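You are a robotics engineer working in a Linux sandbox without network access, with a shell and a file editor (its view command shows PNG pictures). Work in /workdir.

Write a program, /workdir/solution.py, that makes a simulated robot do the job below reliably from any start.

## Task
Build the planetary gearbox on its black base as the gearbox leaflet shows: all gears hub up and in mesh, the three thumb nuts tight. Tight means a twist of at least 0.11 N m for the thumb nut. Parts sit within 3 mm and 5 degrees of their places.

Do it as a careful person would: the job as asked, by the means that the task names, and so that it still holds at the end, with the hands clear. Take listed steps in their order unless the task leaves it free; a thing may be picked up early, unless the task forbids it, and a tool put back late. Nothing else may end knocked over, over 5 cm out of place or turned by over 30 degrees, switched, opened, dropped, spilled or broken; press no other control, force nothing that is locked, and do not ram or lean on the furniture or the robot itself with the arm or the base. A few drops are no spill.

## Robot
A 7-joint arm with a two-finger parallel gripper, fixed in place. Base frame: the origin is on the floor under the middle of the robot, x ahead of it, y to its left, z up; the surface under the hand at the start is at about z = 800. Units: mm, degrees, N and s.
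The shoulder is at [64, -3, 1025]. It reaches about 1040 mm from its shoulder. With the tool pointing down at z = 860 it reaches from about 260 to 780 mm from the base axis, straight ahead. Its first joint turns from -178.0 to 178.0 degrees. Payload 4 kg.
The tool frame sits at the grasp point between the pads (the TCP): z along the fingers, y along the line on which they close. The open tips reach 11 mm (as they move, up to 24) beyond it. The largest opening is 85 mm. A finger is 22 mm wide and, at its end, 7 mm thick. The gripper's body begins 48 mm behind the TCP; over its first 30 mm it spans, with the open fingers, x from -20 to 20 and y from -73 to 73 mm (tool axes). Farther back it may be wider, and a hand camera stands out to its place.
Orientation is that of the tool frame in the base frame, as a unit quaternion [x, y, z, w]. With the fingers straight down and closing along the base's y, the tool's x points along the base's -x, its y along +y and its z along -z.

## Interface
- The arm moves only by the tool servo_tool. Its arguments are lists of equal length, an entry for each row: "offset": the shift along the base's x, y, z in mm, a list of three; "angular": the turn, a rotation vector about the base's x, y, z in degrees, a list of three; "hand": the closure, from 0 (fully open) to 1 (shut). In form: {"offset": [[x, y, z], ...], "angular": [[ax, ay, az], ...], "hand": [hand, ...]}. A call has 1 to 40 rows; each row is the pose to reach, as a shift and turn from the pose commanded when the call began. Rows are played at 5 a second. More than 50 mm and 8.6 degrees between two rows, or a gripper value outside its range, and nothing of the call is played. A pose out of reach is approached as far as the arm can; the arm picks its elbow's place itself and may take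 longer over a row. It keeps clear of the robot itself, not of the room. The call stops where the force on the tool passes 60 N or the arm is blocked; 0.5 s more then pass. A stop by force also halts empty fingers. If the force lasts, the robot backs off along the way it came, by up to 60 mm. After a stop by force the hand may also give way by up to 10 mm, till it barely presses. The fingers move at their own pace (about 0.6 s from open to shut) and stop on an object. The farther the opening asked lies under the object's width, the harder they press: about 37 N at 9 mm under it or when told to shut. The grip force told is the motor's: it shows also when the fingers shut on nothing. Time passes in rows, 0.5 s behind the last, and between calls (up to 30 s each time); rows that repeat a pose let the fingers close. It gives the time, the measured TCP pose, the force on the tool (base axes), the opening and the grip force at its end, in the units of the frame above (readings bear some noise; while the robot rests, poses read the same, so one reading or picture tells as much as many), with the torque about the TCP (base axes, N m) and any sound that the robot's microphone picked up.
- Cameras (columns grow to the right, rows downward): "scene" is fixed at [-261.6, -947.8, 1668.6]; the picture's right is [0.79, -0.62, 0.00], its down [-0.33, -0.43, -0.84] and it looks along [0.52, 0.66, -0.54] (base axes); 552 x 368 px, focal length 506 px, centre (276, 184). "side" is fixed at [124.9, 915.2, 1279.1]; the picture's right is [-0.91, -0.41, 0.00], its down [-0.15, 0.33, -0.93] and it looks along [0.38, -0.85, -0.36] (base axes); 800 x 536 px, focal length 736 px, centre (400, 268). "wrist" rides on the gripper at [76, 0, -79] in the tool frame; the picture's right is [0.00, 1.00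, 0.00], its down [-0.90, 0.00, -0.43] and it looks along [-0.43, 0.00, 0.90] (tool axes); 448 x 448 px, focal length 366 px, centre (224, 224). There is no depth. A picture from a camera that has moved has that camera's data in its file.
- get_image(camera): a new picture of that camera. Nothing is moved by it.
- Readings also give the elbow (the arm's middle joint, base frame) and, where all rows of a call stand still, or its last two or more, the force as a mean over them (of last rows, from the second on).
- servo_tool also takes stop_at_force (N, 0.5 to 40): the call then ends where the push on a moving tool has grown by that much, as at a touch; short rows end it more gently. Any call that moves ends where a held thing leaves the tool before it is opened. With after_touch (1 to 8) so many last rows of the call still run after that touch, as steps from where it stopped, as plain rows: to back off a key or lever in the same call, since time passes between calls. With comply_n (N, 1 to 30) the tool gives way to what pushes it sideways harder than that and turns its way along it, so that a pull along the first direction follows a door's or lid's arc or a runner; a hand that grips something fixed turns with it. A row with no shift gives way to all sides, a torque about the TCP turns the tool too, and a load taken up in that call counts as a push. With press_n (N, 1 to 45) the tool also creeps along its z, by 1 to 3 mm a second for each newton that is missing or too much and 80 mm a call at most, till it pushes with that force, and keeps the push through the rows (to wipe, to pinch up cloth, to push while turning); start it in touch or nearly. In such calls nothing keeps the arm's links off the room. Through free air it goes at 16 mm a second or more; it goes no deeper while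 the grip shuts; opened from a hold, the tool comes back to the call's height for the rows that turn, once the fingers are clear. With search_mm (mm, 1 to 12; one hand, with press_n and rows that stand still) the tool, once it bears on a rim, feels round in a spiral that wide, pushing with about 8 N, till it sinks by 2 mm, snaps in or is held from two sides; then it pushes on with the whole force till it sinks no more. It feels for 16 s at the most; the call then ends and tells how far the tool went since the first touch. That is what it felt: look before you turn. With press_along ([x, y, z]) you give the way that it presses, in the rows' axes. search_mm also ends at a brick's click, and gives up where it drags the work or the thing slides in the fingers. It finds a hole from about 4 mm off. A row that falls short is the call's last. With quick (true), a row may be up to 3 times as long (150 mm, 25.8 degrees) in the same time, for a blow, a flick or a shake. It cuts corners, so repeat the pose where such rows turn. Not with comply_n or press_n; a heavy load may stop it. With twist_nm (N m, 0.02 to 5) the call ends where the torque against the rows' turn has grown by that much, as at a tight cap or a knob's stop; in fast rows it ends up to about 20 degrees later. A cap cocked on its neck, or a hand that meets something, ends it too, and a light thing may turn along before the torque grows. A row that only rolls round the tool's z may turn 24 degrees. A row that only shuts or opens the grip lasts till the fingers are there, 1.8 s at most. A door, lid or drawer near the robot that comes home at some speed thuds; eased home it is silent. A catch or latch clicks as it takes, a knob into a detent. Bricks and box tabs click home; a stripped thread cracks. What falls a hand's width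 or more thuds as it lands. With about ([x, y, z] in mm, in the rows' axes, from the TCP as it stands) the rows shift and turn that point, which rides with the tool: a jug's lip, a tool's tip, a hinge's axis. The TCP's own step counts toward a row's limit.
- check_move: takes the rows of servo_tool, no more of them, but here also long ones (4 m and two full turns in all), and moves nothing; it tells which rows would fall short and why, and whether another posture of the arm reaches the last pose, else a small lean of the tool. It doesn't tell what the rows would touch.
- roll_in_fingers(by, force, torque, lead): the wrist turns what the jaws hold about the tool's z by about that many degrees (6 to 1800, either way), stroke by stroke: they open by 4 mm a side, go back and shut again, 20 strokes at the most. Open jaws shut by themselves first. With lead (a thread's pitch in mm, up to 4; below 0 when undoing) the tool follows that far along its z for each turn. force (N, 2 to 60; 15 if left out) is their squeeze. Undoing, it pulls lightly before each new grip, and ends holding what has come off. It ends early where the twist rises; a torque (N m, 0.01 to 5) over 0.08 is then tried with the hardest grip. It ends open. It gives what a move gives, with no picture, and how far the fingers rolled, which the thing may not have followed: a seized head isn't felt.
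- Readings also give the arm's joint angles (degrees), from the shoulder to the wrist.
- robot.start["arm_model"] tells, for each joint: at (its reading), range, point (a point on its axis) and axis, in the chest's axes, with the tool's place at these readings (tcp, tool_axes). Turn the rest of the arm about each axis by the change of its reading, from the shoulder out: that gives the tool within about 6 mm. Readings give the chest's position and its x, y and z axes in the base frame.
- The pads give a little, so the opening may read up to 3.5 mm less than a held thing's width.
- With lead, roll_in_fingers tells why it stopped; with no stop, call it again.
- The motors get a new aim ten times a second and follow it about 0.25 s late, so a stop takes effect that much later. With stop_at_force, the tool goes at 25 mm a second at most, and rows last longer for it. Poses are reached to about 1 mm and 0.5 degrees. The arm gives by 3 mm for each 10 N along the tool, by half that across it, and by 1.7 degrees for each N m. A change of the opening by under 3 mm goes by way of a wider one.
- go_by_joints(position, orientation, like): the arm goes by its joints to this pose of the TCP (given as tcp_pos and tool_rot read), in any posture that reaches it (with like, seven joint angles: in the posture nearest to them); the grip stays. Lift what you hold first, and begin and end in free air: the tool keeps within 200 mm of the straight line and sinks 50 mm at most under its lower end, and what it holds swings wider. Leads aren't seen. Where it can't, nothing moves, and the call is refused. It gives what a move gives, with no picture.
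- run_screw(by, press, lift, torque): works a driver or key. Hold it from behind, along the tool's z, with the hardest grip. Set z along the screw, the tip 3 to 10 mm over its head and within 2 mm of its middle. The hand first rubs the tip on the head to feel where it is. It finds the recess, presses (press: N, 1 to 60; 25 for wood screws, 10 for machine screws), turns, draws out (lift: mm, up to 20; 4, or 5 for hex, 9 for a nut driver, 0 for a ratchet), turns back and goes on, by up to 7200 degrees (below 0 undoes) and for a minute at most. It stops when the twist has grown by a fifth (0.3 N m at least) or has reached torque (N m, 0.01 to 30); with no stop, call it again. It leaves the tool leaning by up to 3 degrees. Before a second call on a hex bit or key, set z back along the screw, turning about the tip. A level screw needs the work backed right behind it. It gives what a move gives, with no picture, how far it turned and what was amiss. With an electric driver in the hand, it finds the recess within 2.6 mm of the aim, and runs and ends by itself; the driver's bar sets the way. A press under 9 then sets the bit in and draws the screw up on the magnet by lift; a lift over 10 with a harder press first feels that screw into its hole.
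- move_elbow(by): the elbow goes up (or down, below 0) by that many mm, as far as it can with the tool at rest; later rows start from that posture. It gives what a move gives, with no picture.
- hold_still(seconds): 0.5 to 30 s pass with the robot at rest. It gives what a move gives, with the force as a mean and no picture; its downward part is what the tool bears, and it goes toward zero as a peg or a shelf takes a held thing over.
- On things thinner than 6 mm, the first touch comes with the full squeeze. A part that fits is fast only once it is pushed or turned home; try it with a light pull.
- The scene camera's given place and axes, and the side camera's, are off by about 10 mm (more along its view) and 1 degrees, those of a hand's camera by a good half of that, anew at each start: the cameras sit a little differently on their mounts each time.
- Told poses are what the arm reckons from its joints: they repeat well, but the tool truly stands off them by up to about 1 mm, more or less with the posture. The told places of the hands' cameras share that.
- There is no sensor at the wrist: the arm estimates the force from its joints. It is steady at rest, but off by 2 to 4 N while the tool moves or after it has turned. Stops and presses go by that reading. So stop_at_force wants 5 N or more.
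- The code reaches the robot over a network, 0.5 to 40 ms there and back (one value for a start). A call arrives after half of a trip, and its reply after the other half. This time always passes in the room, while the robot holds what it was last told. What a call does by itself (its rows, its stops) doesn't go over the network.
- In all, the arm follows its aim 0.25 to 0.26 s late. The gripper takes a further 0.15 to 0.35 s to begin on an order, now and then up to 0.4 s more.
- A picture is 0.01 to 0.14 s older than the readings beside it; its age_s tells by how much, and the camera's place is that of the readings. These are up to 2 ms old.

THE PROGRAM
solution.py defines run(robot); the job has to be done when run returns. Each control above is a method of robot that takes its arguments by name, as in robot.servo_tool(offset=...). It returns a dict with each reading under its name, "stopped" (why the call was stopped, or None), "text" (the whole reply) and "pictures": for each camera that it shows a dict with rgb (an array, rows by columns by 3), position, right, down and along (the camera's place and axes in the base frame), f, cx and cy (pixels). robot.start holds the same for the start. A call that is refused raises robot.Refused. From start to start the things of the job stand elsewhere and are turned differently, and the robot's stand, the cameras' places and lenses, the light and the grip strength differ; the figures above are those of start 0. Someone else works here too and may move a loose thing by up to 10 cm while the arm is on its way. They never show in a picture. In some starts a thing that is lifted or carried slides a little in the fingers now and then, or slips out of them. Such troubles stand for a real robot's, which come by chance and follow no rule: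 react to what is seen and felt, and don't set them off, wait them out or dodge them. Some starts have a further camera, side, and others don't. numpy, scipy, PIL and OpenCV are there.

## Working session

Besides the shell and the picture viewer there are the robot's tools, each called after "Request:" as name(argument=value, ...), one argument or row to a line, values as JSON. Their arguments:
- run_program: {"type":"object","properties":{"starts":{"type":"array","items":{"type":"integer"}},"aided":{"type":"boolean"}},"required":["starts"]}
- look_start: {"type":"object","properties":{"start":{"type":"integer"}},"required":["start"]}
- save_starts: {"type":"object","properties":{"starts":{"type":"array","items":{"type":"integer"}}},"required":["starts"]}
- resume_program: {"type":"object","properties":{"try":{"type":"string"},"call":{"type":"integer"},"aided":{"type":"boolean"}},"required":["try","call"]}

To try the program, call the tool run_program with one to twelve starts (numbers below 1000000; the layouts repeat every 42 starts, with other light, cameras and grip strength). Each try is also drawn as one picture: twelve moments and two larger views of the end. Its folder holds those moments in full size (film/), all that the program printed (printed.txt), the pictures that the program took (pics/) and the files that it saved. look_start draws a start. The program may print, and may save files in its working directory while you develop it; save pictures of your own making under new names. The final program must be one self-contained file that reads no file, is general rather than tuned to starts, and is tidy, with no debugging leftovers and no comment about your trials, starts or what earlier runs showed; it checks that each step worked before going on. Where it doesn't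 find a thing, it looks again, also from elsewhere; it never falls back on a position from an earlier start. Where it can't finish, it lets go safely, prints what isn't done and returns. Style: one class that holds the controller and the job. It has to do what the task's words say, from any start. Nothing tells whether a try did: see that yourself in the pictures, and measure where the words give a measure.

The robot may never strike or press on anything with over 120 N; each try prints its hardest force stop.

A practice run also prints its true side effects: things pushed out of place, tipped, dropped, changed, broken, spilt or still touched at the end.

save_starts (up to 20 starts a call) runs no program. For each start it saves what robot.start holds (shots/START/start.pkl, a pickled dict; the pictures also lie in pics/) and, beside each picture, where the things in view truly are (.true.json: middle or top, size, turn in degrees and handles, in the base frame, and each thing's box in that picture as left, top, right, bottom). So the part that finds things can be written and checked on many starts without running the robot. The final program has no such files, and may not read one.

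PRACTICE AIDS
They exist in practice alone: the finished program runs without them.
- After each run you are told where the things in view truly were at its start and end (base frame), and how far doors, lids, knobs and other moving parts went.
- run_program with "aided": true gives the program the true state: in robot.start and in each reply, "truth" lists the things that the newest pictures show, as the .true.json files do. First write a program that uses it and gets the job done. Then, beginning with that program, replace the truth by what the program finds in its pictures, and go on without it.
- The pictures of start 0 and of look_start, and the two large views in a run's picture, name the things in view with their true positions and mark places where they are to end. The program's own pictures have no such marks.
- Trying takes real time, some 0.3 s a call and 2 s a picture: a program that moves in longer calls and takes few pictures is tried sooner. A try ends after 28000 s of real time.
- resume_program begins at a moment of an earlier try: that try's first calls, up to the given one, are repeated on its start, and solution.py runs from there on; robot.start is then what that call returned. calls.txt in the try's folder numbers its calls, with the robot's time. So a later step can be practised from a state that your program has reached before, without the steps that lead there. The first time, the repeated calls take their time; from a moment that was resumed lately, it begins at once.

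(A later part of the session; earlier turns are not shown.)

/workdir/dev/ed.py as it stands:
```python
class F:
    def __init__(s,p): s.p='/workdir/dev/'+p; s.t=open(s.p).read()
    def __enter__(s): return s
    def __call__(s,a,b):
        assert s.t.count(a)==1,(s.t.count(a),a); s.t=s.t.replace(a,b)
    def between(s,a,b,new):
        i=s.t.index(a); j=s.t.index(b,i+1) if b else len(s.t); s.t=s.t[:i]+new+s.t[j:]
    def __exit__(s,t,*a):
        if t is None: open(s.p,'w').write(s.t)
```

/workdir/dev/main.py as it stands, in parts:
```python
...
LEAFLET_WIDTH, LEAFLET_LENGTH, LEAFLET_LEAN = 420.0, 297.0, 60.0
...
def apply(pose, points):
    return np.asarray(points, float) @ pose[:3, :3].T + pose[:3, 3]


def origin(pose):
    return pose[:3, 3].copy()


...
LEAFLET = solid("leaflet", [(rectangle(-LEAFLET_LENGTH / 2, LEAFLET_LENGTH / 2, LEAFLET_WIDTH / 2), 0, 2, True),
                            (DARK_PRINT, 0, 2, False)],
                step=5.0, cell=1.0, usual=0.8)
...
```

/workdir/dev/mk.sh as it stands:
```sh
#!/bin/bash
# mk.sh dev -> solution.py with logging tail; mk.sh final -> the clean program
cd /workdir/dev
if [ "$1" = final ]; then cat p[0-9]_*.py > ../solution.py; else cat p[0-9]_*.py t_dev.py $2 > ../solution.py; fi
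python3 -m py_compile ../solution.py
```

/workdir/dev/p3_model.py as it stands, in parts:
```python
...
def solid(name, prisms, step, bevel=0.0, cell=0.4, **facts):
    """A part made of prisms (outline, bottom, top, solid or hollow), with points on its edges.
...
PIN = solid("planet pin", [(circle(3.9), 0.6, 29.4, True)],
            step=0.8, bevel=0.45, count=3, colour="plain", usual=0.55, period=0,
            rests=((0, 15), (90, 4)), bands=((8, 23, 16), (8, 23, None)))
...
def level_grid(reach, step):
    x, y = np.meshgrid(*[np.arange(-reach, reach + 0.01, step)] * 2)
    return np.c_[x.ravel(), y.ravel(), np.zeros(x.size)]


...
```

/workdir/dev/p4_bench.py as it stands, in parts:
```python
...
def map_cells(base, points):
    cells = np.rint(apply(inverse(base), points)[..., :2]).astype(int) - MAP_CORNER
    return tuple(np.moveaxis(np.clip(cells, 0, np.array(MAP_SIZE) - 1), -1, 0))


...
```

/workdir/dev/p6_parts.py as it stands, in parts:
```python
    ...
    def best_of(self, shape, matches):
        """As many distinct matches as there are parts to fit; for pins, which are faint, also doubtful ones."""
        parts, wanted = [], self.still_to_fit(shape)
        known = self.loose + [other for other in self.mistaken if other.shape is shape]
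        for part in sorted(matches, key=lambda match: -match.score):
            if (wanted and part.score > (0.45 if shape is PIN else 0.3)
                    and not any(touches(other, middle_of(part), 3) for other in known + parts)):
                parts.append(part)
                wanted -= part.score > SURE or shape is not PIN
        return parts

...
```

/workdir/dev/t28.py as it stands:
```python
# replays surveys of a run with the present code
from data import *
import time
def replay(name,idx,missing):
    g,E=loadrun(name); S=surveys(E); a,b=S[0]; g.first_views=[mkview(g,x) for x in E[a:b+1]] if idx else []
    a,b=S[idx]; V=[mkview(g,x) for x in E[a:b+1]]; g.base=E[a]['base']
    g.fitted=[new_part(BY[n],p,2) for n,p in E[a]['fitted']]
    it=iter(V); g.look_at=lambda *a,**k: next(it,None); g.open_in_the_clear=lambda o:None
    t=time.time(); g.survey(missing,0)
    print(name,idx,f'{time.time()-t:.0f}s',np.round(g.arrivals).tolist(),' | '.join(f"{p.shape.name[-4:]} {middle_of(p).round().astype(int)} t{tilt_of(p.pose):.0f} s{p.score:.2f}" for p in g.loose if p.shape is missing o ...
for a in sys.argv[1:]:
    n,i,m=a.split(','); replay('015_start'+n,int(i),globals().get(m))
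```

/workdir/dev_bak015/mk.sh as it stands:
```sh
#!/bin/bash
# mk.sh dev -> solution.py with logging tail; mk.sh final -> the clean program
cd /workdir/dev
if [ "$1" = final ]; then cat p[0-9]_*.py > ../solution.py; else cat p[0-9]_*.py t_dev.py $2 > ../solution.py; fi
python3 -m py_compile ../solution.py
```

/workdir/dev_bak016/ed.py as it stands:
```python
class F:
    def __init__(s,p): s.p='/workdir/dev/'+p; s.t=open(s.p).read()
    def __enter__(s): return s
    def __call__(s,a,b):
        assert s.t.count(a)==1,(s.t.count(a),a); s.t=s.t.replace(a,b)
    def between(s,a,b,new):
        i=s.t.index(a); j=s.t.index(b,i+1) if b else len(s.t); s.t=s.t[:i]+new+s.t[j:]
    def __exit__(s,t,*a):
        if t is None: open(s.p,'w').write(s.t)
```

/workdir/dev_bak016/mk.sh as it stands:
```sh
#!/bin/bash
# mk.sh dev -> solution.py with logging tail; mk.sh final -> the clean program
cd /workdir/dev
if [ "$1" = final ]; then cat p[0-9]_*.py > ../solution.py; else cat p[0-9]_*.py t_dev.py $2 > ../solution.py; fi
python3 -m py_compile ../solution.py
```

```bash
cd /workdir/dev; export OMP_NUM_THREADS=1 OPENBLAS_NUM_THREADS=1; cat > e4.py <<'E'
from ed import F
with F('p3_model.py') as f:
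    f('''PLANET = solid("planet gear"''','''# A polished pin mirrors what it stands on, so the rim of its foot does not show.
STANDING_PIN = SimpleNamespace(**{**vars(PIN), "rims": PIN.rims[PIN.rims[:, 3, 2] > 0]})
PLANET = solid("planet gear"''')
with F('p4_bench.py') as f:
    f("""    slack = (9, 9, 0.5, 1, 1, 20) if shape is PIN else (9, 9, 2, 9, 9, 20)
""","")
    f("""    step = np.linalg.norm(origin(views[0].camera) - point)""","""    slack = (9, 9, 0.5, 1, 1, 20) if shape is PIN else (9, 9, 2, 9, 9, 20)
    shape = STANDING_PIN if shape is PIN and rests == PIN.rests[:1] else shape
    step = np.linalg.norm(origin(views[0].camera) - point)""")
with F('p6_parts.py') as f:
    f("""                floor = self.floors[map_cells(self.base, middle + level_grid(3, 3))].min()
                if score > part.score and middle[2] > floor:
""","""                under = map_cells(self.base, middle + level_grid(3, 3))
                if score > part.score and middle[2] > np.maximum(self.floors[under], self.ground[under]).min():
""")
with F('p5_arm.py') as f:
    f(".max() > 1.2:",".max() > 1.6:")
E
python3 e4.py; sed -i "s/replay('015_start'+n/replay(n/" t28.py; (python3 t28.py 016_start86,0,PIN 016_start87,0,PIN 016_start85,0,PIN > /tmp/o1 2>&1 &  python3 t28.py 015_start73,3,PIN 015_start72,2,PIN 015_start73,2,PIN > /tmp/o2 2>&1; wait); cat /tmp/o1 /tmp/o2; ./mk.sh dev; free -m
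```

```text
016_start86 0 68s []  pin [486 -27 815] t1 s1.34 |  pin [574 104 816] t0 s1.17 |  pin [761 -40 816] t2 s0.74 |  pin [647 -94 898] t1 s0.63 |  pin [674 202 814] t89 s0.62 |  pin [670 -84 869] t90 s0.54 |  pin [671  65 834] t0 s0.50 |  pin [ 675 -115  881] t3 s0.49 |  pin [728 -96 922] t1 s0.49 |  pin [627 -95 868] t90 s0.48 |  pin [671 119 834] t0 s0.47 |  pin [ 670 -107  869] t91 s0.47 |  pin [954  24 805] t89 s0.46
016_start87 0 68s []  pin [616 290 815] t1 s1.27 |  pin [581 186 815] t1 s1.26 |  pin [660  52 816] t1 s0.93
016_start85 0 53s []  pin [336 105 815] t0 s1.21 |  pin [590 391 815] t1 s1.13 |  pin [674 297 816] t5 s0.89
015_start73 3 68s []  pin [673   2 881] t2 s1.31
015_start72 2 68s [[487.0, 126.0, 805.0], [475.0, 135.0, 805.0]]  pin [481 129 804] t90 s1.09
015_start73 2 76s []  pin [728 103 816] t0 s1.25 |  pin [735 187 816] t1 s1.11 |  pin [813 -10 816] t4 s0.80 |  pin [640  -7 870] t90 s0.79 |  pin [665 259 814] t91 s0.69 |  pin [651 -44 897] t2 s0.66 |  pin [685 -47 899] t0 s0.66 |  pin [629   4 872] t88 s0.55 |  pin [ 695 -401  811] t89 s0.52 |  pin [626 -45 867] t91 s0.51 |  pin [669 -56 869] t90 s0.51 |  pin [667 123 834] t2 s0.51 |  pin [668 246 834] t1 s0.47 |  pin [820  17 816] t0 s0.46 |  pin [657 -30 899] t1 s0.46
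               total        used        free      shared  buff/cache   available
Mem:            3984         361        3085          13         791        3623
Swap:              0           0           0
```

```bash
cd /workdir/dev; export OMP_NUM_THREADS=1 OPENBLAS_NUM_THREADS=1; cat > e5.py <<'E'
from ed import F
with F('p4_bench.py') as f:
    f("face = apply(leaflet_pose, LEAFLET.skin)","face = apply(leaflet_pose, level_grid(50, 0.5) / 100 * [LEAFLET_LENGTH, LEAFLET_WIDTH, 0])")
E
python3 e5.py; (python3 t28.py 016_start86,0,0 016_start87,0,0 > /tmp/o1 2>&1 &  python3 t28.py 016_start85,0,0 016_start91,0,0 > /tmp/o2 2>&1; wait); cat /tmp/o1 /tmp/o2; ./mk.sh dev
```

```text
016_start86 0 55s [] gear [ 522 -218  839] t7 s1.20 | idge [ 544 -430  817] t0 s1.10 |  nut [ 764 -200  807] t5 s1.11 |  nut [ 819 -219  807] t1 s1.10 |  nut [ 734 -317  810] t52 s0.87 | gear [577 150 816] t29 s1.07 | gear [703 305 810] t0 s1.15 | gear [508  32 810] t0 s1.12 | gear [507  85 810] t1 s1.01 |  pin [486 -27 815] t1 s1.34 |  pin [574 104 816] t0 s1.17 |  pin [761 -40 816] t2 s0.74 |  pin [674 202 814] t89 s0.62 |  pin [671  65 834] t0 s0.50 |  pin [671 119 834] t0 s0.47
016_start87 0 62s [] gear [ 397 -140  841] t0 s1.16 | idge [ 522 -339  816] t1 s1.09 |  nut [ 357 -281  808] t10 s1.14 |  nut [ 569 -168  815] t5 s1.09 |  nut [ 693 -217  808] t3 s1.04 | gear [545 407 810] t1 s0.97 | gear [389  69 810] t0 s1.19 | gear [602 -98 810] t1 s1.13 | gear [430 392 809] t0 s1.07 |  pin [616 290 815] t1 s1.27 |  pin [581 186 815] t1 s1.26 |  pin [620  45 815] t1 s0.69 |  pin [520 165 834] t1 s0.60 |  pin [520 290 834] t2 s0.50 |  pin [520 219 834] t0 s0.48
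016_start85 0 45s [] gear [408   0 842] t0 s1.18 | idge [ 392 -180  812] t6 s1.03 |  nut [530 -23 814] t11 s1.07 |  nut [389 153 807] t6 s1.05 |  nut [612 305 806] t1 s1.03 | gear [611 198 810] t1 s1.01 | gear [389 306 810] t1 s1.12 | gear [352 249 809] t1 s1.07 | gear [450 499 817] t1 s1.07 |  pin [336 105 815] t0 s1.21 |  pin [590 391 815] t1 s1.13 |  pin [523 349 821] t90 s0.69 |  pin [519 365 834] t1 s0.55 |  pin [559 316 804] t89 s0.53 |  pin [523 485 821] t90 s0.52 |  pin [519 419 834] t0 s0.49
016_start91 0 58s [] gear [424  48 833] t0 s1.01 | idge [ 582 -326  816] t0 s1.05 |  nut [689  -8 807] t9 s1.11 |  nut [656 185 807] t9 s1.08 |  nut [604 270 811] t23 s0.55 | gear [517 -62 810] t97 s0.63 | gear [419 144 809] t1 s1.07 | gear [646 331 809] t1 s1.02 | gear [408 255 810] t2 s0.90 |  pin [488 333 823] t0 s1.51 |  pin [475 130 815] t1 s1.39 |  pin [651 273 815] t1 s1.18
```

```bash
cd /workdir/dev; sed -i 's/(0.45 if shape is PIN else 0.3)/(0.4 if shape is PIN else 0.3)/' p6_parts.py; ./mk.sh dev
```

```text
(no output)
```

Request:
run_program(
  starts=[94,95,96,97,98,99,100,101,102,103,104],
)

```text
start 94: the program ran to its end; ended at 1642 s after 540 calls; force stops 0; side effects: none; picture: runs/017_start94/film.png
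truly, at the start (base frame, mm): planet pin middle [378.0, 22.0, 815.0], turned 102.0 degrees; planet gear middle [409.0, 306.0, 810.0], turned -127.0 degrees; planet pin middle [370.0, -171.0, 815.0], turned -102.0 degrees; planet gear middle [361.0, 156.0, 810.0], turned 44.0 degrees; planet pin middle [608.0, -127.0, 815.0], turned -4.0 degrees; planet gear middle [603.0, 305.0, 810.0], turned -73.0 degrees; sun gear middle [591.0, 64.0, 810.0], turned -165.0 degrees; ring gear middle [440.0, -384.0, 842.0], turned -145.0 degrees; bearing bridge middle [466.0, -526.0, 813.0], turned -97.0 degrees; thumb nut middle [596.0, -267.0, 807.0], turned -99.0 degrees; thumb nut middle [663.0, -241.0, 807.0], turned 174.0 degrees; thumb nut middle [568.0, -242.0, 811.0], turned -86.0 degrees; ring board middle [465.0, -360.0, 804.0], turned -88.0 degrees; gearbox base middle [520.0, -95.0, 860.0], turned -90.0 degrees
truly, at the end (base frame, mm): planet pin middle [525.0, -116.0, 871.0], turned 44.0 degrees; planet gear middle [525.0, -115.0, 876.0], turned 134.0 degrees; planet pin middle [525.0, -74.0, 871.0], turned -34.0 degrees; planet gear middle [525.0, -74.0, 876.0], turned 74.0 degrees; planet pin middle [489.0, -95.0, 871.0], turned -10.0 degrees; planet gear middle [489.0, -95.0, 876.0], turned -107.0 degrees; sun gear middle [513.0, -95.0, 876.0], turned 122.0 degrees; ring gear middle [513.0, -94.0, 900.0], turned -111.0 degrees; bearing bridge middle [527.0, -95.0, 916.0], turned -90.0 degrees; thumb nut middle [568.0, -95.0, 920.0], turned -11.0 degrees; thumb nut middle [485.0, -47.0, 920.0], turned -100.0 degrees; thumb nut middle [485.0, -143.0, 920.0], turned -80.0 degrees; gearbox base middle [520.0, -95.0, 860.0], turned -90.0 degrees; gear board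 middle [490.0, 125.0, 809.0], turned -90.0 degrees; ring board middle [465.0, -360.0, 804.0], turned -88.0 degrees
truly, parts that move: vise release button slides from 0 (shut) to 6 (open) mm: -0 at the start, -0 to -0 on the way, -0 at the end
The gearbox is built and its three thumb nuts are tight.
fitted 12 real 3448 cpu 108 MB 311

start 95: the program ran to its end; ended at 1241 s after 615 calls; force stops 0; side effects: none; picture: runs/017_start95/film.png
truly, at the start (base frame, mm): planet pin middle [516.0, 339.0, 815.0], turned -120.0 degrees; planet gear middle [288.0, 379.0, 818.0], turned -74.0 degrees; planet pin middle [382.0, 213.0, 815.0], turned 80.0 degrees; planet gear middle [344.0, 459.0, 810.0], turned -90.0 degrees; planet pin middle [426.0, 393.0, 815.0], turned 13.0 degrees; planet gear middle [317.0, 223.0, 810.0], turned 93.0 degrees; sun gear middle [275.0, 493.0, 815.0], turned -176.0 degrees; ring gear middle [421.0, 116.0, 834.0], turned 11.0 degrees; bearing bridge middle [733.0, -61.0, 817.0], turned 53.0 degrees; thumb nut middle [717.0, 128.0, 811.0], turned 130.0 degrees; thumb nut middle [600.0, -104.0, 807.0], turned -70.0 degrees; thumb nut middle [565.0, 306.0, 807.0], turned 132.0 degrees; gearbox base middle [505.0, 230.0, 860.0], turned -45.0 degrees; gear board middle [329.0, 364.0, 809.0], turned -45.0 degrees; ring board middle [680.0, 10.0, 804.0], turned -47.0 degrees; gearbox leaflet middle [531.0, 584.0, 933.0], turned -49.0 degrees
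truly, at the end (base frame, mm): planet pin middle [484.0, 208.0, 871.0], turned -123.0 degrees; planet gear middle [495.0, 248.0, 876.0], turned -14.0 degrees; planet pin middle [494.0, 248.0, 871.0], turned 133.0 degrees; planet gear middle [524.0, 219.0, 876.0], turned -133.0 degrees; planet pin middle [524.0, 219.0, 871.0], turned -9.0 degrees; planet gear middle [484.0, 208.0, 876.0], turned 114.0 degrees; sun gear middle [500.0, 225.0, 876.0], turned 26.0 degrees; ring gear middle [502.0, 224.0, 900.0], turned 22.0 degrees; bearing bridge middle [488.0, 224.0, 916.0], turned 90.0 degrees; thumb nut middle [717.0, 128.0, 811.0], turned 130.0 degrees; thumb nut middle [600.0, -104.0, 807.0], turned -70.0 degrees; thumb nut middle [565.0, 306.0, 807.0], turned 132.0 degrees; gear board middle [329.0, 364.0, 809.0], turned -45.0 degrees
truly, parts that move: vise handle turns from 0 (shut) to 360 (open) degrees: 0 at the start, 0 to 0 on the way, 0 at the end
Not finished: no bearing bridge was found. Still to fit: 1 x bearing bridge, 3 x thumb nut.
fitted 8 real 2183 cpu 471 MB 361

start 96: the program ran to its end; ended at 1624 s after 527 calls; force stops 0; side effects: none; picture: runs/017_start96/film.png
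truly, at the start (base frame, mm): planet pin middle [507.0, 273.0, 815.0], turned 88.0 degrees; planet gear middle [527.0, 345.0, 810.0], turned 1.0 degrees; planet pin middle [434.0, 281.0, 815.0], turned -92.0 degrees; planet gear middle [508.0, 149.0, 810.0], turned -135.0 degrees; planet pin middle [686.0, -107.0, 815.0], turned -71.0 degrees; planet gear middle [610.0, 244.0, 818.0], turned -37.0 degrees; sun gear middle [729.0, -50.0, 810.0], turned -42.0 degrees; ring gear middle [495.0, -150.0, 842.0], turned 111.0 degrees; bearing bridge middle [498.0, -291.0, 817.0], turned -86.0 degrees; thumb nut middle [620.0, -325.0, 815.0], turned 56.0 degrees; thumb nut middle [514.0, -51.0, 807.0], turned 126.0 degrees; thumb nut middle [616.0, -227.0, 815.0], turned -56.0 degrees; ring board middle [572.0, -233.0, 804.0], turned -92.0 degrees
truly, at the end (base frame, mm): planet pin middle [625.0, -16.0, 871.0], turned 29.0 degrees; planet gear middle [590.0, 5.0, 876.0], turned -24.0 degrees; planet pin middle [625.0, 25.0, 871.0], turned -65.0 degrees; planet gear middle [625.0, -16.0, 876.0], turned 156.0 degrees; planet pin middle [590.0, 5.0, 871.0], turned -38.0 degrees; planet gear middle [625.0, 25.0, 876.0], turned -23.0 degrees; sun gear middle [614.0, 5.0, 876.0], turned -51.0 degrees; ring gear middle [613.0, 5.0, 900.0], turned 127.0 degrees; bearing bridge middle [627.0, 5.0, 916.0], turned -90.0 degrees; thumb nut middle [668.0, 5.0, 920.0], turned 156.0 degrees; thumb nut middle [586.0, 53.0, 920.0], turned -11.0 degrees; thumb nut middle [586.0, -43.0, 920.0], turned 35.0 degrees; gearbox base middle [620.0, 5.0, 860.0], turned -90.0 degrees; ring board middle [572.0, -233.0, 804.0], turned -92.0 degrees
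truly, parts that move: vise release button slides from 0 (shut) to 6 (open) mm: -0 at the start, -0 to -0 on the way, -0 at the end
The gearbox is built and its three thumb nuts are tight.
fitted 12 real 3443 cpu 139 MB 363

start 97: the program ran to its end; ended at 1784 s after 637 calls; force stops 0; side effects: none; picture: runs/017_start97/film.png
truly, at the start (base frame, mm): planet pin middle [542.0, 241.0, 823.0], turned -156.0 degrees; planet gear middle [604.0, 212.0, 815.0], turned 23.0 degrees; planet pin middle [490.0, 269.0, 823.0], turned -14.0 degrees; planet gear middle [628.0, 282.0, 810.0], turned 19.0 degrees; planet pin middle [551.0, 327.0, 823.0], turned 173.0 degrees; planet gear middle [431.0, -171.0, 815.0], turned 95.0 degrees; sun gear middle [446.0, 135.0, 810.0], turned -24.0 degrees; ring gear middle [405.0, -16.0, 834.0], turned 119.0 degrees; bearing bridge middle [468.0, -347.0, 817.0], turned -33.0 degrees; thumb nut middle [644.0, -169.0, 811.0], turned 97.0 degrees; thumb nut middle [423.0, 195.0, 807.0], turned 43.0 degrees; thumb nut middle [533.0, -213.0, 815.0], turned 159.0 degrees; gearbox base middle [570.0, 5.0, 860.0], turned -90.0 degrees
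truly, at the end (base frame, mm): planet pin middle [540.0, 5.0, 871.0], turned 177.0 degrees; planet gear middle [576.0, 25.0, 876.0], turned -71.0 degrees; planet pin middle [575.0, 25.0, 871.0], turned -14.0 degrees; planet gear middle [575.0, -16.0, 876.0], turned -100.0 degrees; planet pin middle [576.0, -16.0, 871.0], turned 103.0 degrees; planet gear middle [540.0, 5.0, 876.0], turned 110.0 degrees; sun gear middle [563.0, 5.0, 876.0], turned -66.0 degrees; ring gear middle [564.0, 5.0, 900.0], turned 121.0 degrees; bearing bridge middle [557.0, 17.0, 916.0], turned 30.0 degrees; thumb nut middle [536.0, -43.0, 920.0], turned 104.0 degrees; thumb nut middle [536.0, 53.0, 920.0], turned 97.0 degrees; thumb nut middle [618.0, 5.0, 920.0], turned -103.0 degrees; gearbox base middle [570.0, 5.0, 860.0], turned -90.0 degrees; ring board middle [542.0, -266.0, 804.0], turned -85.0 degrees; gear board middle [540.0, 225.0, 809.0], turned -90.0 degrees
truly, parts that move: vise handle turns from 0 (shut) to 360 (open) degrees: 0 at the start, 0 to 0 on the way, 0 at the end; vise release button slides from 0 (shut) to 6 (open) mm: -0 at the start, -0 to -0 on the way, -0 at the end
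The gearbox is built and its three thumb nuts are tight.
fitted 12 real 3642 cpu 134 MB 362

start 98: the program ran to its end; ended at 1555 s after 487 calls; force stops 0; side effects: none; picture: runs/017_start98/film.png
truly, at the start (base frame, mm): planet pin middle [457.0, 380.0, 815.0], turned 172.0 degrees; planet gear middle [651.0, 233.0, 810.0], turned -129.0 degrees; planet pin middle [678.0, 133.0, 815.0], turned -84.0 degrees; planet gear middle [652.0, 345.0, 810.0], turned 111.0 degrees; planet pin middle [554.0, 201.0, 815.0], turned 109.0 degrees; planet gear middle [457.0, 101.0, 810.0], turned -143.0 degrees; sun gear middle [400.0, 248.0, 810.0], turned 28.0 degrees; ring gear middle [534.0, -29.0, 842.0], turned -87.0 degrees; bearing bridge middle [535.0, -295.0, 815.0], turned -171.0 degrees; thumb nut middle [645.0, -117.0, 807.0], turned 109.0 degrees; thumb nut middle [433.0, 188.0, 807.0], turned 1.0 degrees; thumb nut middle [393.0, -219.0, 807.0], turned 55.0 degrees
truly, at the end (base frame, mm): planet pin middle [575.0, 125.0, 871.0], turned 165.0 degrees; planet gear middle [539.0, 104.0, 876.0], turned -164.0 degrees; planet pin middle [539.0, 105.0, 871.0], turned 127.0 degrees; planet gear middle [575.0, 84.0, 876.0], turned 14.0 degrees; planet pin middle [575.0, 84.0, 871.0], turned -11.0 degrees; planet gear middle [575.0, 125.0, 876.0], turned -45.0 degrees; sun gear middle [563.0, 105.0, 876.0], turned 31.0 degrees; ring gear middle [563.0, 104.0, 900.0], turned -70.0 degrees; bearing bridge middle [577.0, 105.0, 916.0], turned -90.0 degrees; thumb nut middle [536.0, 57.0, 920.0], turned 155.0 degrees; thumb nut middle [618.0, 105.0, 920.0], turned 54.0 degrees; thumb nut middle [536.0, 152.0, 920.0], turned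 178.0 degrees; gearbox base middle [570.0, 105.0, 860.0], turned -90.0 degrees; ring board middle [535.0, -139.0, 804.0], turned -93.0 degrees
The gearbox is built and its three thumb nuts are tight.
fitted 12 real 3330 cpu 100 MB 310

start 99: the program ran to its end; ended at 1664 s after 543 calls; force stops 0; side effects: none; picture: runs/017_start99/film.png
truly, at the start (base frame, mm): planet pin middle [673.0, 198.0, 815.0], turned -26.0 degrees; planet gear middle [665.0, 271.0, 810.0], turned 138.0 degrees; planet pin middle [504.0, 75.0, 815.0], turned 59.0 degrees; planet gear middle [653.0, 392.0, 815.0], turned -136.0 degrees; planet pin middle [597.0, 302.0, 823.0], turned -170.0 degrees; planet gear middle [529.0, 195.0, 816.0], turned -38.0 degrees; sun gear middle [584.0, 194.0, 818.0], turned -29.0 degrees; ring gear middle [678.0, -88.0, 841.0], turned 155.0 degrees; bearing bridge middle [558.0, -380.0, 813.0], turned -166.0 degrees; thumb nut middle [720.0, 87.0, 807.0], turned -84.0 degrees; thumb nut middle [480.0, 111.0, 807.0], turned 89.0 degrees; thumb nut middle [673.0, -192.0, 815.0], turned 158.0 degrees; gear board middle [590.0, 275.0, 809.0], turned -90.0 degrees
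truly, at the end (base frame, mm): planet pin middle [589.0, 55.0, 871.0], turned -37.0 degrees; planet gear middle [625.0, 35.0, 876.0], turned 60.0 degrees; planet pin middle [625.0, 34.0, 871.0], turned -26.0 degrees; planet gear middle [589.0, 55.0, 876.0], turned -119.0 degrees; planet pin middle [625.0, 76.0, 871.0], turned -168.0 degrees; planet gear middle [625.0, 75.0, 876.0], turned 30.0 degrees; sun gear middle [613.0, 55.0, 876.0], turned -75.0 degrees; ring gear middle [613.0, 55.0, 900.0], turned 155.0 degrees; bearing bridge middle [627.0, 55.0, 916.0], turned -90.0 degrees; thumb nut middle [586.0, 7.0, 920.0], turned -167.0 degrees; thumb nut middle [668.0, 55.0, 920.0], turned 145.0 degrees; thumb nut middle [586.0, 103.0, 920.0], turned -94.0 degrees; gearbox base middle [620.0, 55.0, 860.0], turned -90.0 degrees; ring board middle [584.0, -198.0, 804.0], turned -84.0 degrees
The gearbox is built and its three thumb nuts are tight.
fitted 12 real 3489 cpu 121 MB 311

start 100: the program ran to its end; ended at 1526 s after 486 calls; force stops 0; side effects: none; picture: runs/017_start100/film.png
truly, at the start (base frame, mm): planet pin middle [676.0, 220.0, 815.0], turned -175.0 degrees; planet gear middle [475.0, 305.0, 810.0], turned 121.0 degrees; planet pin middle [515.0, 220.0, 815.0], turned -3.0 degrees; planet gear middle [707.0, 73.0, 810.0], turned -116.0 degrees; planet pin middle [715.0, 224.0, 815.0], turned 44.0 degrees; planet gear middle [519.0, -43.0, 810.0], turned -56.0 degrees; sun gear middle [470.0, 115.0, 810.0], turned 62.0 degrees; ring gear middle [707.0, -271.0, 839.0], turned -69.0 degrees; bearing bridge middle [544.0, -419.0, 817.0], turned -173.0 degrees; thumb nut middle [467.0, -28.0, 807.0], turned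 95.0 degrees; thumb nut middle [766.0, -106.0, 807.0], turned 175.0 degrees; thumb nut middle [445.0, -119.0, 807.0], turned 70.0 degrees
truly, at the end (base frame, mm): planet pin middle [625.0, -66.0, 871.0], turned 126.0 degrees; planet gear middle [625.0, -24.0, 876.0], turned 142.0 degrees; planet pin middle [625.0, -24.0, 871.0], turned 32.0 degrees; planet gear middle [625.0, -66.0, 876.0], turned 142.0 degrees; planet pin middle [589.0, -45.0, 871.0], turned 19.0 degrees; planet gear middle [589.0, -45.0, 876.0], turned 112.0 degrees; sun gear middle [613.0, -45.0, 876.0], turned 24.0 degrees; ring gear middle [613.0, -45.0, 900.0], turned -68.0 degrees; bearing bridge middle [627.0, -45.0, 916.0], turned -90.0 degrees; thumb nut middle [585.0, 3.0, 920.0], turned 124.0 degrees; thumb nut middle [668.0, -45.0, 920.0], turned -93.0 degrees; thumb nut middle [585.0, -93.0, 920.0], turned 145.0 degrees; gearbox base middle [620.0, -45.0, 860.0], turned -90.0 degrees; ring board middle [580.0, -285.0, 804.0], turned -90.0 degrees
The gearbox is built and its three thumb nuts are tight.
fitted 12 real 3420 cpu 112 MB 311

start 101: the program ran to its end; ended at 1574 s after 505 calls; force stops 0; side effects: none; picture: runs/017_start101/film.png
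truly, at the start (base frame, mm): planet pin middle [456.0, 72.0, 815.0], turned -42.0 degrees; planet gear middle [680.0, 5.0, 810.0], turned 121.0 degrees; planet pin middle [633.0, 291.0, 815.0], turned -42.0 degrees; planet gear middle [477.0, 224.0, 815.0], turned 49.0 degrees; planet pin middle [434.0, 229.0, 815.0], turned 178.0 degrees; planet gear middle [427.0, 169.0, 810.0], turned -132.0 degrees; sun gear middle [674.0, 361.0, 810.0], turned -21.0 degrees; ring gear middle [502.0, -176.0, 842.0], turned 44.0 degrees; bearing bridge middle [470.0, -341.0, 815.0], turned -139.0 degrees; thumb nut middle [408.0, 21.0, 807.0], turned 140.0 degrees; thumb nut middle [610.0, -282.0, 815.0], turned 107.0 degrees; thumb nut middle [603.0, -64.0, 815.0], turned -135.0 degrees; ring board middle [536.0, -190.0, 804.0], turned -92.0 degrees; gearbox base middle [570.0, 55.0, 860.0], turned -90.0 degrees
truly, at the end (base frame, mm): planet pin middle [575.0, 76.0, 871.0], turned -62.0 degrees; planet gear middle [539.0, 55.0, 876.0], turned 121.0 degrees; planet gear middle [575.0, 76.0, 876.0], turned 92.0 degrees; planet pin middle [539.0, 55.0, 871.0], turned 155.0 degrees; planet gear middle [575.0, 35.0, 876.0], turned 154.0 degrees; sun gear middle [563.0, 55.0, 876.0], turned -78.0 degrees; ring gear middle [564.0, 55.0, 900.0], turned 75.0 degrees; bearing bridge middle [577.0, 55.0, 916.0], turned -90.0 degrees; thumb nut middle [618.0, 55.0, 920.0], turned -110.0 degrees; thumb nut middle [536.0, 103.0, 920.0], turned -146.0 degrees; thumb nut middle [536.0, 7.0, 920.0], turned -12.0 degrees; gearbox base middle [570.0, 55.0, 860.0], turned -90.0 degrees; ring board middle [536.0, -190.0, 804.0], turned -92.0 degrees; gear board middle [540.0, 275.0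, 809.0], turned -90.0 degrees
truly, parts that move: vise release button slides from 0 (shut) to 6 (open) mm: -0 at the start, -0 to -0 on the way, -0 at the end
The gearbox is built and its three thumb nuts are tight.
fitted 12 real 3529 cpu 117 MB 312

start 102: the program ran to its end; ended at 1584 s after 499 calls; force stops 0; side effects: none; picture: runs/017_start102/film.png
truly, at the start (base frame, mm): planet pin middle [272.0, -283.0, 815.0], turned -19.0 degrees; planet gear middle [499.0, -245.0, 818.0], turned 94.0 degrees; planet pin middle [618.0, -112.0, 815.0], turned -8.0 degrees; planet gear middle [733.0, -183.0, 810.0], turned -4.0 degrees; planet pin middle [436.0, -312.0, 815.0], turned 175.0 degrees; planet gear middle [575.0, -56.0, 810.0], turned 54.0 degrees; sun gear middle [345.0, -475.0, 810.0], turned 36.0 degrees; ring gear middle [92.0, -534.0, 842.0], turned -107.0 degrees; bearing bridge middle [151.0, -695.0, 817.0], turned 81.0 degrees; thumb nut middle [393.0, -287.0, 807.0], turned -19.0 degrees; thumb nut middle [359.0, -542.0, 807.0], turned 131.0 degrees; thumb nut middle [301.0, -262.0, 807.0], turned -39.0 degrees; gearbox base middle [407.0, -399.0, 860.0], turned -135.0 degrees; gear board middle [541.0, -223.0, 809.0], turned -135.0 degrees; ring board middle [182.0, -552.0, 804.0], turned -134.0 degrees
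truly, at the end (base frame, mm): planet pin middle [425.0, -389.0, 871.0], turned 55.0 degrees; planet gear middle [425.0, -389.0, 876.0], turned 140.0 degrees; planet pin middle [385.0, -378.0, 871.0], turned -35.0 degrees; planet gear middle [396.0, -418.0, 876.0], turned -100.0 degrees; planet pin middle [396.0, -418.0, 871.0], turned 35.0 degrees; planet gear middle [385.0, -378.0, 876.0], turned 21.0 degrees; sun gear middle [402.0, -395.0, 876.0], turned 85.0 degrees; ring gear middle [402.0, -395.0, 900.0], turned -68.0 degrees; bearing bridge middle [388.0, -399.0, 916.0], turned 105.0 degrees; thumb nut middle [441.0, -433.0, 920.0], turned -76.0 degrees; thumb nut middle [416.0, -341.0, 920.0], turned -151.0 degrees; thumb nut middle [349.0, -409.0, 920.0], turned 1.0 degrees; gearbox base middle [407.0, -399.0, 860.0], turned -135.0 degrees; gear board middle [541.0, -223.0, 809.0], turned -135.0 degrees; ring board middle [182.0, -552.0, 804.0], turned -134.0 degrees
truly, parts that move: vise release button slides from 0 (shut) to 6 (open) mm: -0 at the start, -0 to -0 on the way, -0 at the end
The gearbox is built and its three thumb nuts are tight.
fitted 12 real 3429 cpu 113 MB 312

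start 103: the program ran to its end; ended at 1596 s after 522 calls; force stops 0; side effects: none; picture: runs/017_start103/film.png
truly, at the start (base frame, mm): planet pin middle [464.0, -89.0, 815.0], turned 10.0 degrees; planet gear middle [671.0, 229.0, 810.0], turned -68.0 degrees; planet pin middle [669.0, 319.0, 815.0], turned 84.0 degrees; planet gear middle [683.0, 36.0, 810.0], turned -164.0 degrees; planet pin middle [662.0, -8.0, 815.0], turned 12.0 degrees; planet gear middle [573.0, 99.0, 818.0], turned 46.0 degrees; sun gear middle [474.0, 18.0, 810.0], turned 16.0 degrees; ring gear middle [466.0, -260.0, 840.0], turned -163.0 degrees; bearing bridge middle [492.0, -439.0, 817.0], turned 25.0 degrees; thumb nut middle [471.0, -126.0, 807.0], turned 76.0 degrees; thumb nut middle [724.0, -183.0, 807.0], turned 123.0 degrees; thumb nut middle [702.0, -231.0, 807.0], turned 175.0 degrees; gearbox base middle [620.0, -95.0, 860.0], turned -90.0 degrees; gear board middle [583.0, 122.0, 809.0], turned -92.0 degrees
truly, at the end (base frame, mm): planet pin middle [626.0, -116.0, 871.0], turned -18.0 degrees; planet gear middle [626.0, -116.0, 876.0], turned -143.0 degrees; planet pin middle [626.0, -74.0, 871.0], turned 98.0 degrees; planet gear middle [590.0, -95.0, 876.0], turned 157.0 degrees; planet gear middle [626.0, -74.0, 876.0], turned -84.0 degrees; sun gear middle [613.0, -95.0, 876.0], turned -22.0 degrees; ring gear middle [614.0, -95.0, 900.0], turned -173.0 degrees; bearing bridge middle [607.0, -83.0, 916.0], turned 30.0 degrees; thumb nut middle [586.0, -143.0, 920.0], turned 173.0 degrees; thumb nut middle [668.0, -95.0, 920.0], turned -70.0 degrees; thumb nut middle [586.0, -47.0, 920.0], turned -95.0 degrees; gearbox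 base middle [620.0, -95.0, 860.0], turned -90.0 degrees; gear board middle [583.0, 122.0, 809.0], turned -92.0 degrees
truly, parts that move: vise release button slides from 0 (shut) to 6 (open) mm: -0 at the start, -0 to -0 on the way, -0 at the end
The gearbox is built and its three thumb nuts are tight.
fitted 12 real 3404 cpu 100 MB 311

start 104: the program ran to its end; ended at 1947 s after 610 calls; force stops 0; side effects: none; picture: runs/017_start104/film.png
truly, at the start (base frame, mm): planet pin middle [594.0, 351.0, 815.0], turned -3.0 degrees; planet gear middle [728.0, 30.0, 810.0], turned 109.0 degrees; planet pin middle [606.0, 191.0, 823.0], turned -50.0 degrees; planet gear middle [464.0, -3.0, 810.0], turned -164.0 degrees; planet pin middle [498.0, 126.0, 815.0], turned -20.0 degrees; planet gear middle [517.0, -25.0, 810.0], turned 134.0 degrees; sun gear middle [726.0, 213.0, 810.0], turned -130.0 degrees; ring gear middle [522.0, -180.0, 842.0], turned 178.0 degrees; bearing bridge middle [686.0, -359.0, 817.0], turned -123.0 degrees; thumb nut middle [687.0, -107.0, 811.0], turned -86.0 degrees; thumb nut middle [704.0, -225.0, 807.0], turned 127.0 degrees; thumb nut middle [571.0, -420.0, 807.0], turned -31.0 degrees; ring board middle [580.0, -235.0, 804.0], turned -90.0 degrees; gearbox base middle [620.0, 5.0, 860.0], turned -90.0 degrees
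truly, at the end (base frame, mm): planet pin middle [589.0, 5.0, 871.0], turned -34.0 degrees; planet gear middle [625.0, 25.0, 876.0], turned 14.0 degrees; planet pin middle [625.0, -16.0, 871.0], turned -108.0 degrees; planet gear middle [625.0, -16.0, 876.0], turned -46.0 degrees; planet pin middle [625.0, 26.0, 871.0], turned 17.0 degrees; planet gear middle [589.0, 5.0, 876.0], turned -75.0 degrees; sun gear middle [613.0, 5.0, 876.0], turned -150.0 degrees; ring gear middle [613.0, 5.0, 900.0], turned -160.0 degrees; bearing bridge middle [627.0, 5.0, 916.0], turned -90.0 degrees; thumb nut middle [585.0, -43.0, 920.0], turned -160.0 degrees; thumb nut middle [586.0, 53.0, 920.0], turned -136.0 degrees; thumb nut middle [668.0, 5.0, 920.0], turned 81.0 degrees; gearbox base middle [620.0, 5.0, 860.0], turned -90.0 degrees; ring board middle [580.0, -235.0, 804.0], turned -90.0 degrees; gear board middle [612.0, 212.0, 809.0], turned -88.0 degrees
truly, parts that move: vise release button slides from 0 (shut) to 6 (open) mm: -0 at the start, -0 to -0 on the way, -0 at the end
The gearbox is built and its three thumb nuts are tight.
fitted 12 real 4119 cpu 132 MB 363
```

```bash
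cd /workdir/dev; ls; wc -l p*_*.py; python3 ev.py 017 | head -60; grep -nE "CONFIRM|VIEW_BASE|INSERT" ../runs/017_start95/log.txt | tail -20
```

```text
C.pkl
cal0.py
common.py
data.py
drops.py
e1.py
e2.py
e3.py
e4.py
e5.py
ed.py
ev.py
fit0.pkl
geo0.py
lib0.py
lint.py
main.py
mk.sh
p1_geom.py
p2_pics.py
p3_model.py
p4_bench.py
p5_arm.py
p6_parts.py
p7_handle.py
p8_job.py
seg.sh
t1.py
t10.py
t11.py
t12.py
t13.py
t14.py
t15.py
t16.py
t17.py
t2.py
t20.py
t21.py
t22.py
t23.py
t24.py
t25.py
t26.py
t27.py
t28.py
t29.py
t3.py
t4.py
t5.py
t6.py
t7.py
t8.py
t9.py
t_collect.py
t_dev.py
t_drop.py
t_exp.py
t_quick.py
v.py
x0.npy
  181 p1_geom.py
   90 p2_pics.py
  213 p3_model.py
  281 p4_bench.py
  322 p5_arm.py
  161 p6_parts.py
  215 p7_handle.py
  128 p8_job.py
 1591 total
== 017_start100
   lowest confirm 0.92 tight TTT
== 017_start101
   lowest confirm 0.88 tight TTT
== 017_start102
   @179 planet pin I1.4/t0/z816 PICK !inse@194 C1.22
   lowest confirm 0.86 tight TTT
== 017_start103
   @158 planet pin i0.5 I1.0/t0/z815 PICK INSE C1.20
   lowest confirm 0.87 tight TTT
== 017_start104
   @431 thumb nut I0.7/t88/z810 PICK SET_ I0.7/t89/z818 PICK SET_ I1.1/t3/z815 PICK !star@507 c0.08 S(v183) I1.7/t7/z815 PICK STAR C0.99
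   lowest confirm 0.9 tight TTT
== 017_start94
   lowest confirm 0.9 tight TTT
== 017_start95
   @138 planet pin I0.6/t0/z815 i0.5 i0.3 i0.5 i0.3 i0.3 PICK INSE C1.13
   @383 I1.1/t0/z816 PICK srch INSE c0.37 S(v163) S(v187) S(v211) S(v235) FAILED
   lowest confirm 1.07 tight 
== 017_start96
   @203 planet gear I1.4/t0/z818 !pick@215 i0.1 S(v102) I2.1/t1/z818 PICK INSE C1.33
   lowest confirm 0.89 tight TTT
== 017_start97
   @468 thumb nut I0.8/t88/z811 PICK SET_ I0.8/t91/z819 PICK SET_ I1.1/t6/z815 PICK THUD !star@538 c0.06 S(v189) I1.7/t5/z816 PICK STAR C0.93
   lowest confirm 0.91 tight TTT
== 017_start98
   lowest confirm 0.88 tight TTT
== 017_start99
   lowest confirm 0.89 tight TTT
241:@268 v94 CONFIRM True sun gear 1.39
260:@285 v99 INSERT True
268:@296 v103 VIEW_BASE 4 [500.77 225.3  865.57] tilt 0.0 spin 45.0 [27.5]
269:@296 v103 CONFIRM True planet gear 1.27
289:@314 v108 INSERT True
297:@325 v112 VIEW_BASE 4 [500.77 225.3  865.57] tilt 0.0 spin 45.0 [27.9, 16.6]
298:@325 v112 CONFIRM True planet gear 1.31
318:@343 v117 INSERT True
326:@354 v121 VIEW_BASE 4 [500.77 225.3  865.57] tilt 0.0 spin 45.0 [28.1, 16.7, 17.4]
327:@354 v121 CONFIRM True planet gear 1.30
347:@372 v126 INSERT True
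355:@383 v130 VIEW_BASE 4 [500.77 225.3  865.57] tilt 0.0 spin 45.0 [29.3, 18.8, 16.4, 16.8]
356:@383 v130 CONFIRM True ring gear 1.07
389:@411 v135 INSERT True
397:@422 v139 VIEW_BASE 4 [500.77 225.3  865.57] tilt 0.0 spin 45.0 [10.9, 0.2, 1.8, 8.2]
398:@422 v139 CONFIRM False bearing bridge 0.37
403:@430 v143 VIEW_BASE 4 [500.77 225.3  865.57] tilt 0.0 spin 45.0 [28.4, 1.3, 2.4, 6.0]
432:@478 v167 VIEW_BASE 4 [500.77 225.3  865.57] tilt 0.0 spin 45.0 [10.2, 1.3, 2.2, 9.0]
461:@526 v191 VIEW_BASE 4 [500.77 225.3  865.57] tilt 0.0 spin 45.0 [29.1, 1.3, 3.2, 10.0]
490:@574 v215 VIEW_BASE 4 [500.77 225.3  865.57] tilt 0.0 spin 45.0 [10.5, 0.5, 2.4, 9.9]
```

```bash
cd /workdir/dev; cat p8_job.py
```

```text
    # ------------------------------------------------------------ fitting

    def insert(self, seat, entry, rocking):
        """Lowers the held part into its seat; where it catches, feels for the hole or rocks it into mesh."""
        if not self.carry(shift((entry + 14) * Z) @ seat):
            return False
        self.glide(shift((entry + 4) * Z) @ seat @ inverse(self.held.grip), speed=25, stop_at_force=10)
        for attempt in range(5):
            left = self.lower(seat)
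            if left < 2.5 or attempt == 4 or not self.holding():
                break
            if (left < min(entry - 3, TOOTH_HEIGHT + 4)) != (attempt == 2):
                self.play([self.aim @ turn(Z * rocking * np.sin(k * np.pi / 10)) for k in range(1, 21)], press_n=4)
            else:
                self.play([self.aim] * 3, press_n=8, search_mm=4)
        if self.holding() and left < 2.5 and np.linalg.norm(origin(self.tool @ self.held.grip) - origin(seat)) < 5:
            return True
        self.glide(shift((entry + 14 - left) * Z) @ self.aim, speed=20)
        return False

    def start_thread(self, seat):
        """Sets the held nut on its stud and turns it until a light pull no longer lifts it."""
        entry = STUD_TOP - SHOULDER - ARM_THICKNESS
        seat = seat @ turn(Z * (100 - self.roll_of(seat @ inverse(self.held.grip))))
        for attempt in range(2):
            if not self.carry(shift((entry + 14) * Z) @ seat):
                break
            if self.lower(seat) > entry - 0.5 or attempt:
                self.play([self.aim] * 3, press_n=6, search_mm=3)
            if self.holding() and 3 < self.height_over(seat) < entry + 2:
                pivot = apply(self.aim, origin(self.held.grip))
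                self.play([placed(turn(-Z * 8 * k), pivot, pivot) @ self.aim for k in range(1, 21)], press_n=4)
                rest = self.aim
                self.glide(shift(6 * Z) @ rest, speed=5, stop_at_force=8)
                if self.holding() and self.tool[2, 3] - rest[2, 3] < 1.2:
                    return self.glide(shift(Z) @ rest, speed=10)
            self.glide(shift((entry + 14 - self.height_over(seat)) * Z) @ self.aim, speed=20, stop_at_force=15)
        return False

    def roll_nut(self, by, torque):
        """Turns the nut between the fingers; gives how far, and whether the twist rose to the torque."""
        self.command(self.robot.roll_in_fingers, by=by, lead=np.sign(by) * NUT_PITCH, torque=torque)
        self.closure = 1.0 if self.holding() else 1 - self.opening / WIDE_OPEN
        return abs(self.reading.get("fingers rolled", 0)), "torque asked for" in (self.reading["stopped"] or "")

    def tighten(self, seat):
        """Runs the nut down its stud until the twist shows it tight; backs it off if it jams on the way."""
        due, rolled = 360 * self.height_over(seat) / NUT_PITCH, 0
        for torque in (NUT_TWIST,) * 4 + (0.8 * NUT_TWIST, 0.65 * NUT_TWIST):
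            turned, tight = self.roll_nut(900, torque)
            rolled += turned
            if tight and self.roll_nut(60, torque)[1]:
                if rolled > due / 2:
                    return True
                self.roll_nut(-min(rolled + 500, 1800), 2 * NUT_TWIST)
                break
        return False

    def confirm(self, part, place, least):
        """Looks whether the part now sits at its place on the base."""
        views = self.view_base()
        seat = shift(apply(self.base, place)) @ turn(Z * spin_of(part.pose))
        part.pose, part.score = seated_pose(part.shape, seat, views)
        if part.score > least:
            self.fitted.append(part)
            self.chart_obstacles()
        return part.score > least

    def fit(self, shape, place, entry=0.0, rocking=0.0):
        """Fits one part at a place on the base, trying again until it is seen to be there."""
        self.setbacks = 0
        while True:
            self.fetch(shape, place)
            seat = self.choose_seat(shape, place, self.held.grip)
            if seat is None:
                home = False
            elif shape is NUT:
                home = self.start_thread(seat) and self.tighten(seat)
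            else:
                home = self.insert(seat, entry, rocking)
            self.setbacks += 1
            if seat is None or (self.holding() and not home):
                self.empty_hand()
                self.view_base()
            elif not self.confirm(self.let_go(), place, LIKELY if home else 0.75):
                self.loose = []
            elif shape is NUT and not home:
                raise RuntimeError("a thumb nut does not get tight")
            else:
                return

    # ------------------------------------------------------------ the job

    def build(self):
        self.find_base()
        bushes = BUSH_CIRCLE * towards(np.array(BUSH_ANGLES))
        for bush in bushes:
            self.fit(PIN, bush - PIN_DEPTH * Z, entry=PIN_DEPTH, rocking=10)
        self.loose = [part for part in self.loose if part.shape is not PIN]
        self.fit(SUN, 0 * Z, entry=SHAFT_TOP, rocking=10)
        for bush in bushes:
            self.fit(PLANET, bush, entry=PIN.height - PIN_DEPTH, rocking=14)
        self.fit(RING, 0 * Z, entry=STUD_TOP - 4, rocking=5)
        self.fit(BRIDGE, SHOULDER * Z, entry=RING.height - SHOULDER, rocking=3)
        for hole in ARM_HOLES:
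            self.fit(NUT, hole + (SHOULDER + ARM_THICKNESS) * Z)

    def withdraw(self):
        """Lowers anything still held until it rests, lets go, and lifts the hand clear."""
        if self.holding():
            self.lower(shift(self.bench * Z), speed=25)
            self.let_go()
        self.held = None
        self.hop(self.lookout(origin(self.tool)))

    def run(self):
        try:
            self.build()
            print("The gearbox is built and its three thumb nuts are tight.")
        except Exception as trouble:
            left = [f"{self.still_to_fit(shape)} x {shape.name}"
                    for shape in (PIN, SUN, PLANET, RING, BRIDGE, NUT) if self.still_to_fit(shape)]
            print(f"Not finished: {trouble}. Still to fit: {', '.join(left) or 'nothing'}.")
        self.withdraw()


def run(robot):
    GearboxBuilder(robot).run()
```

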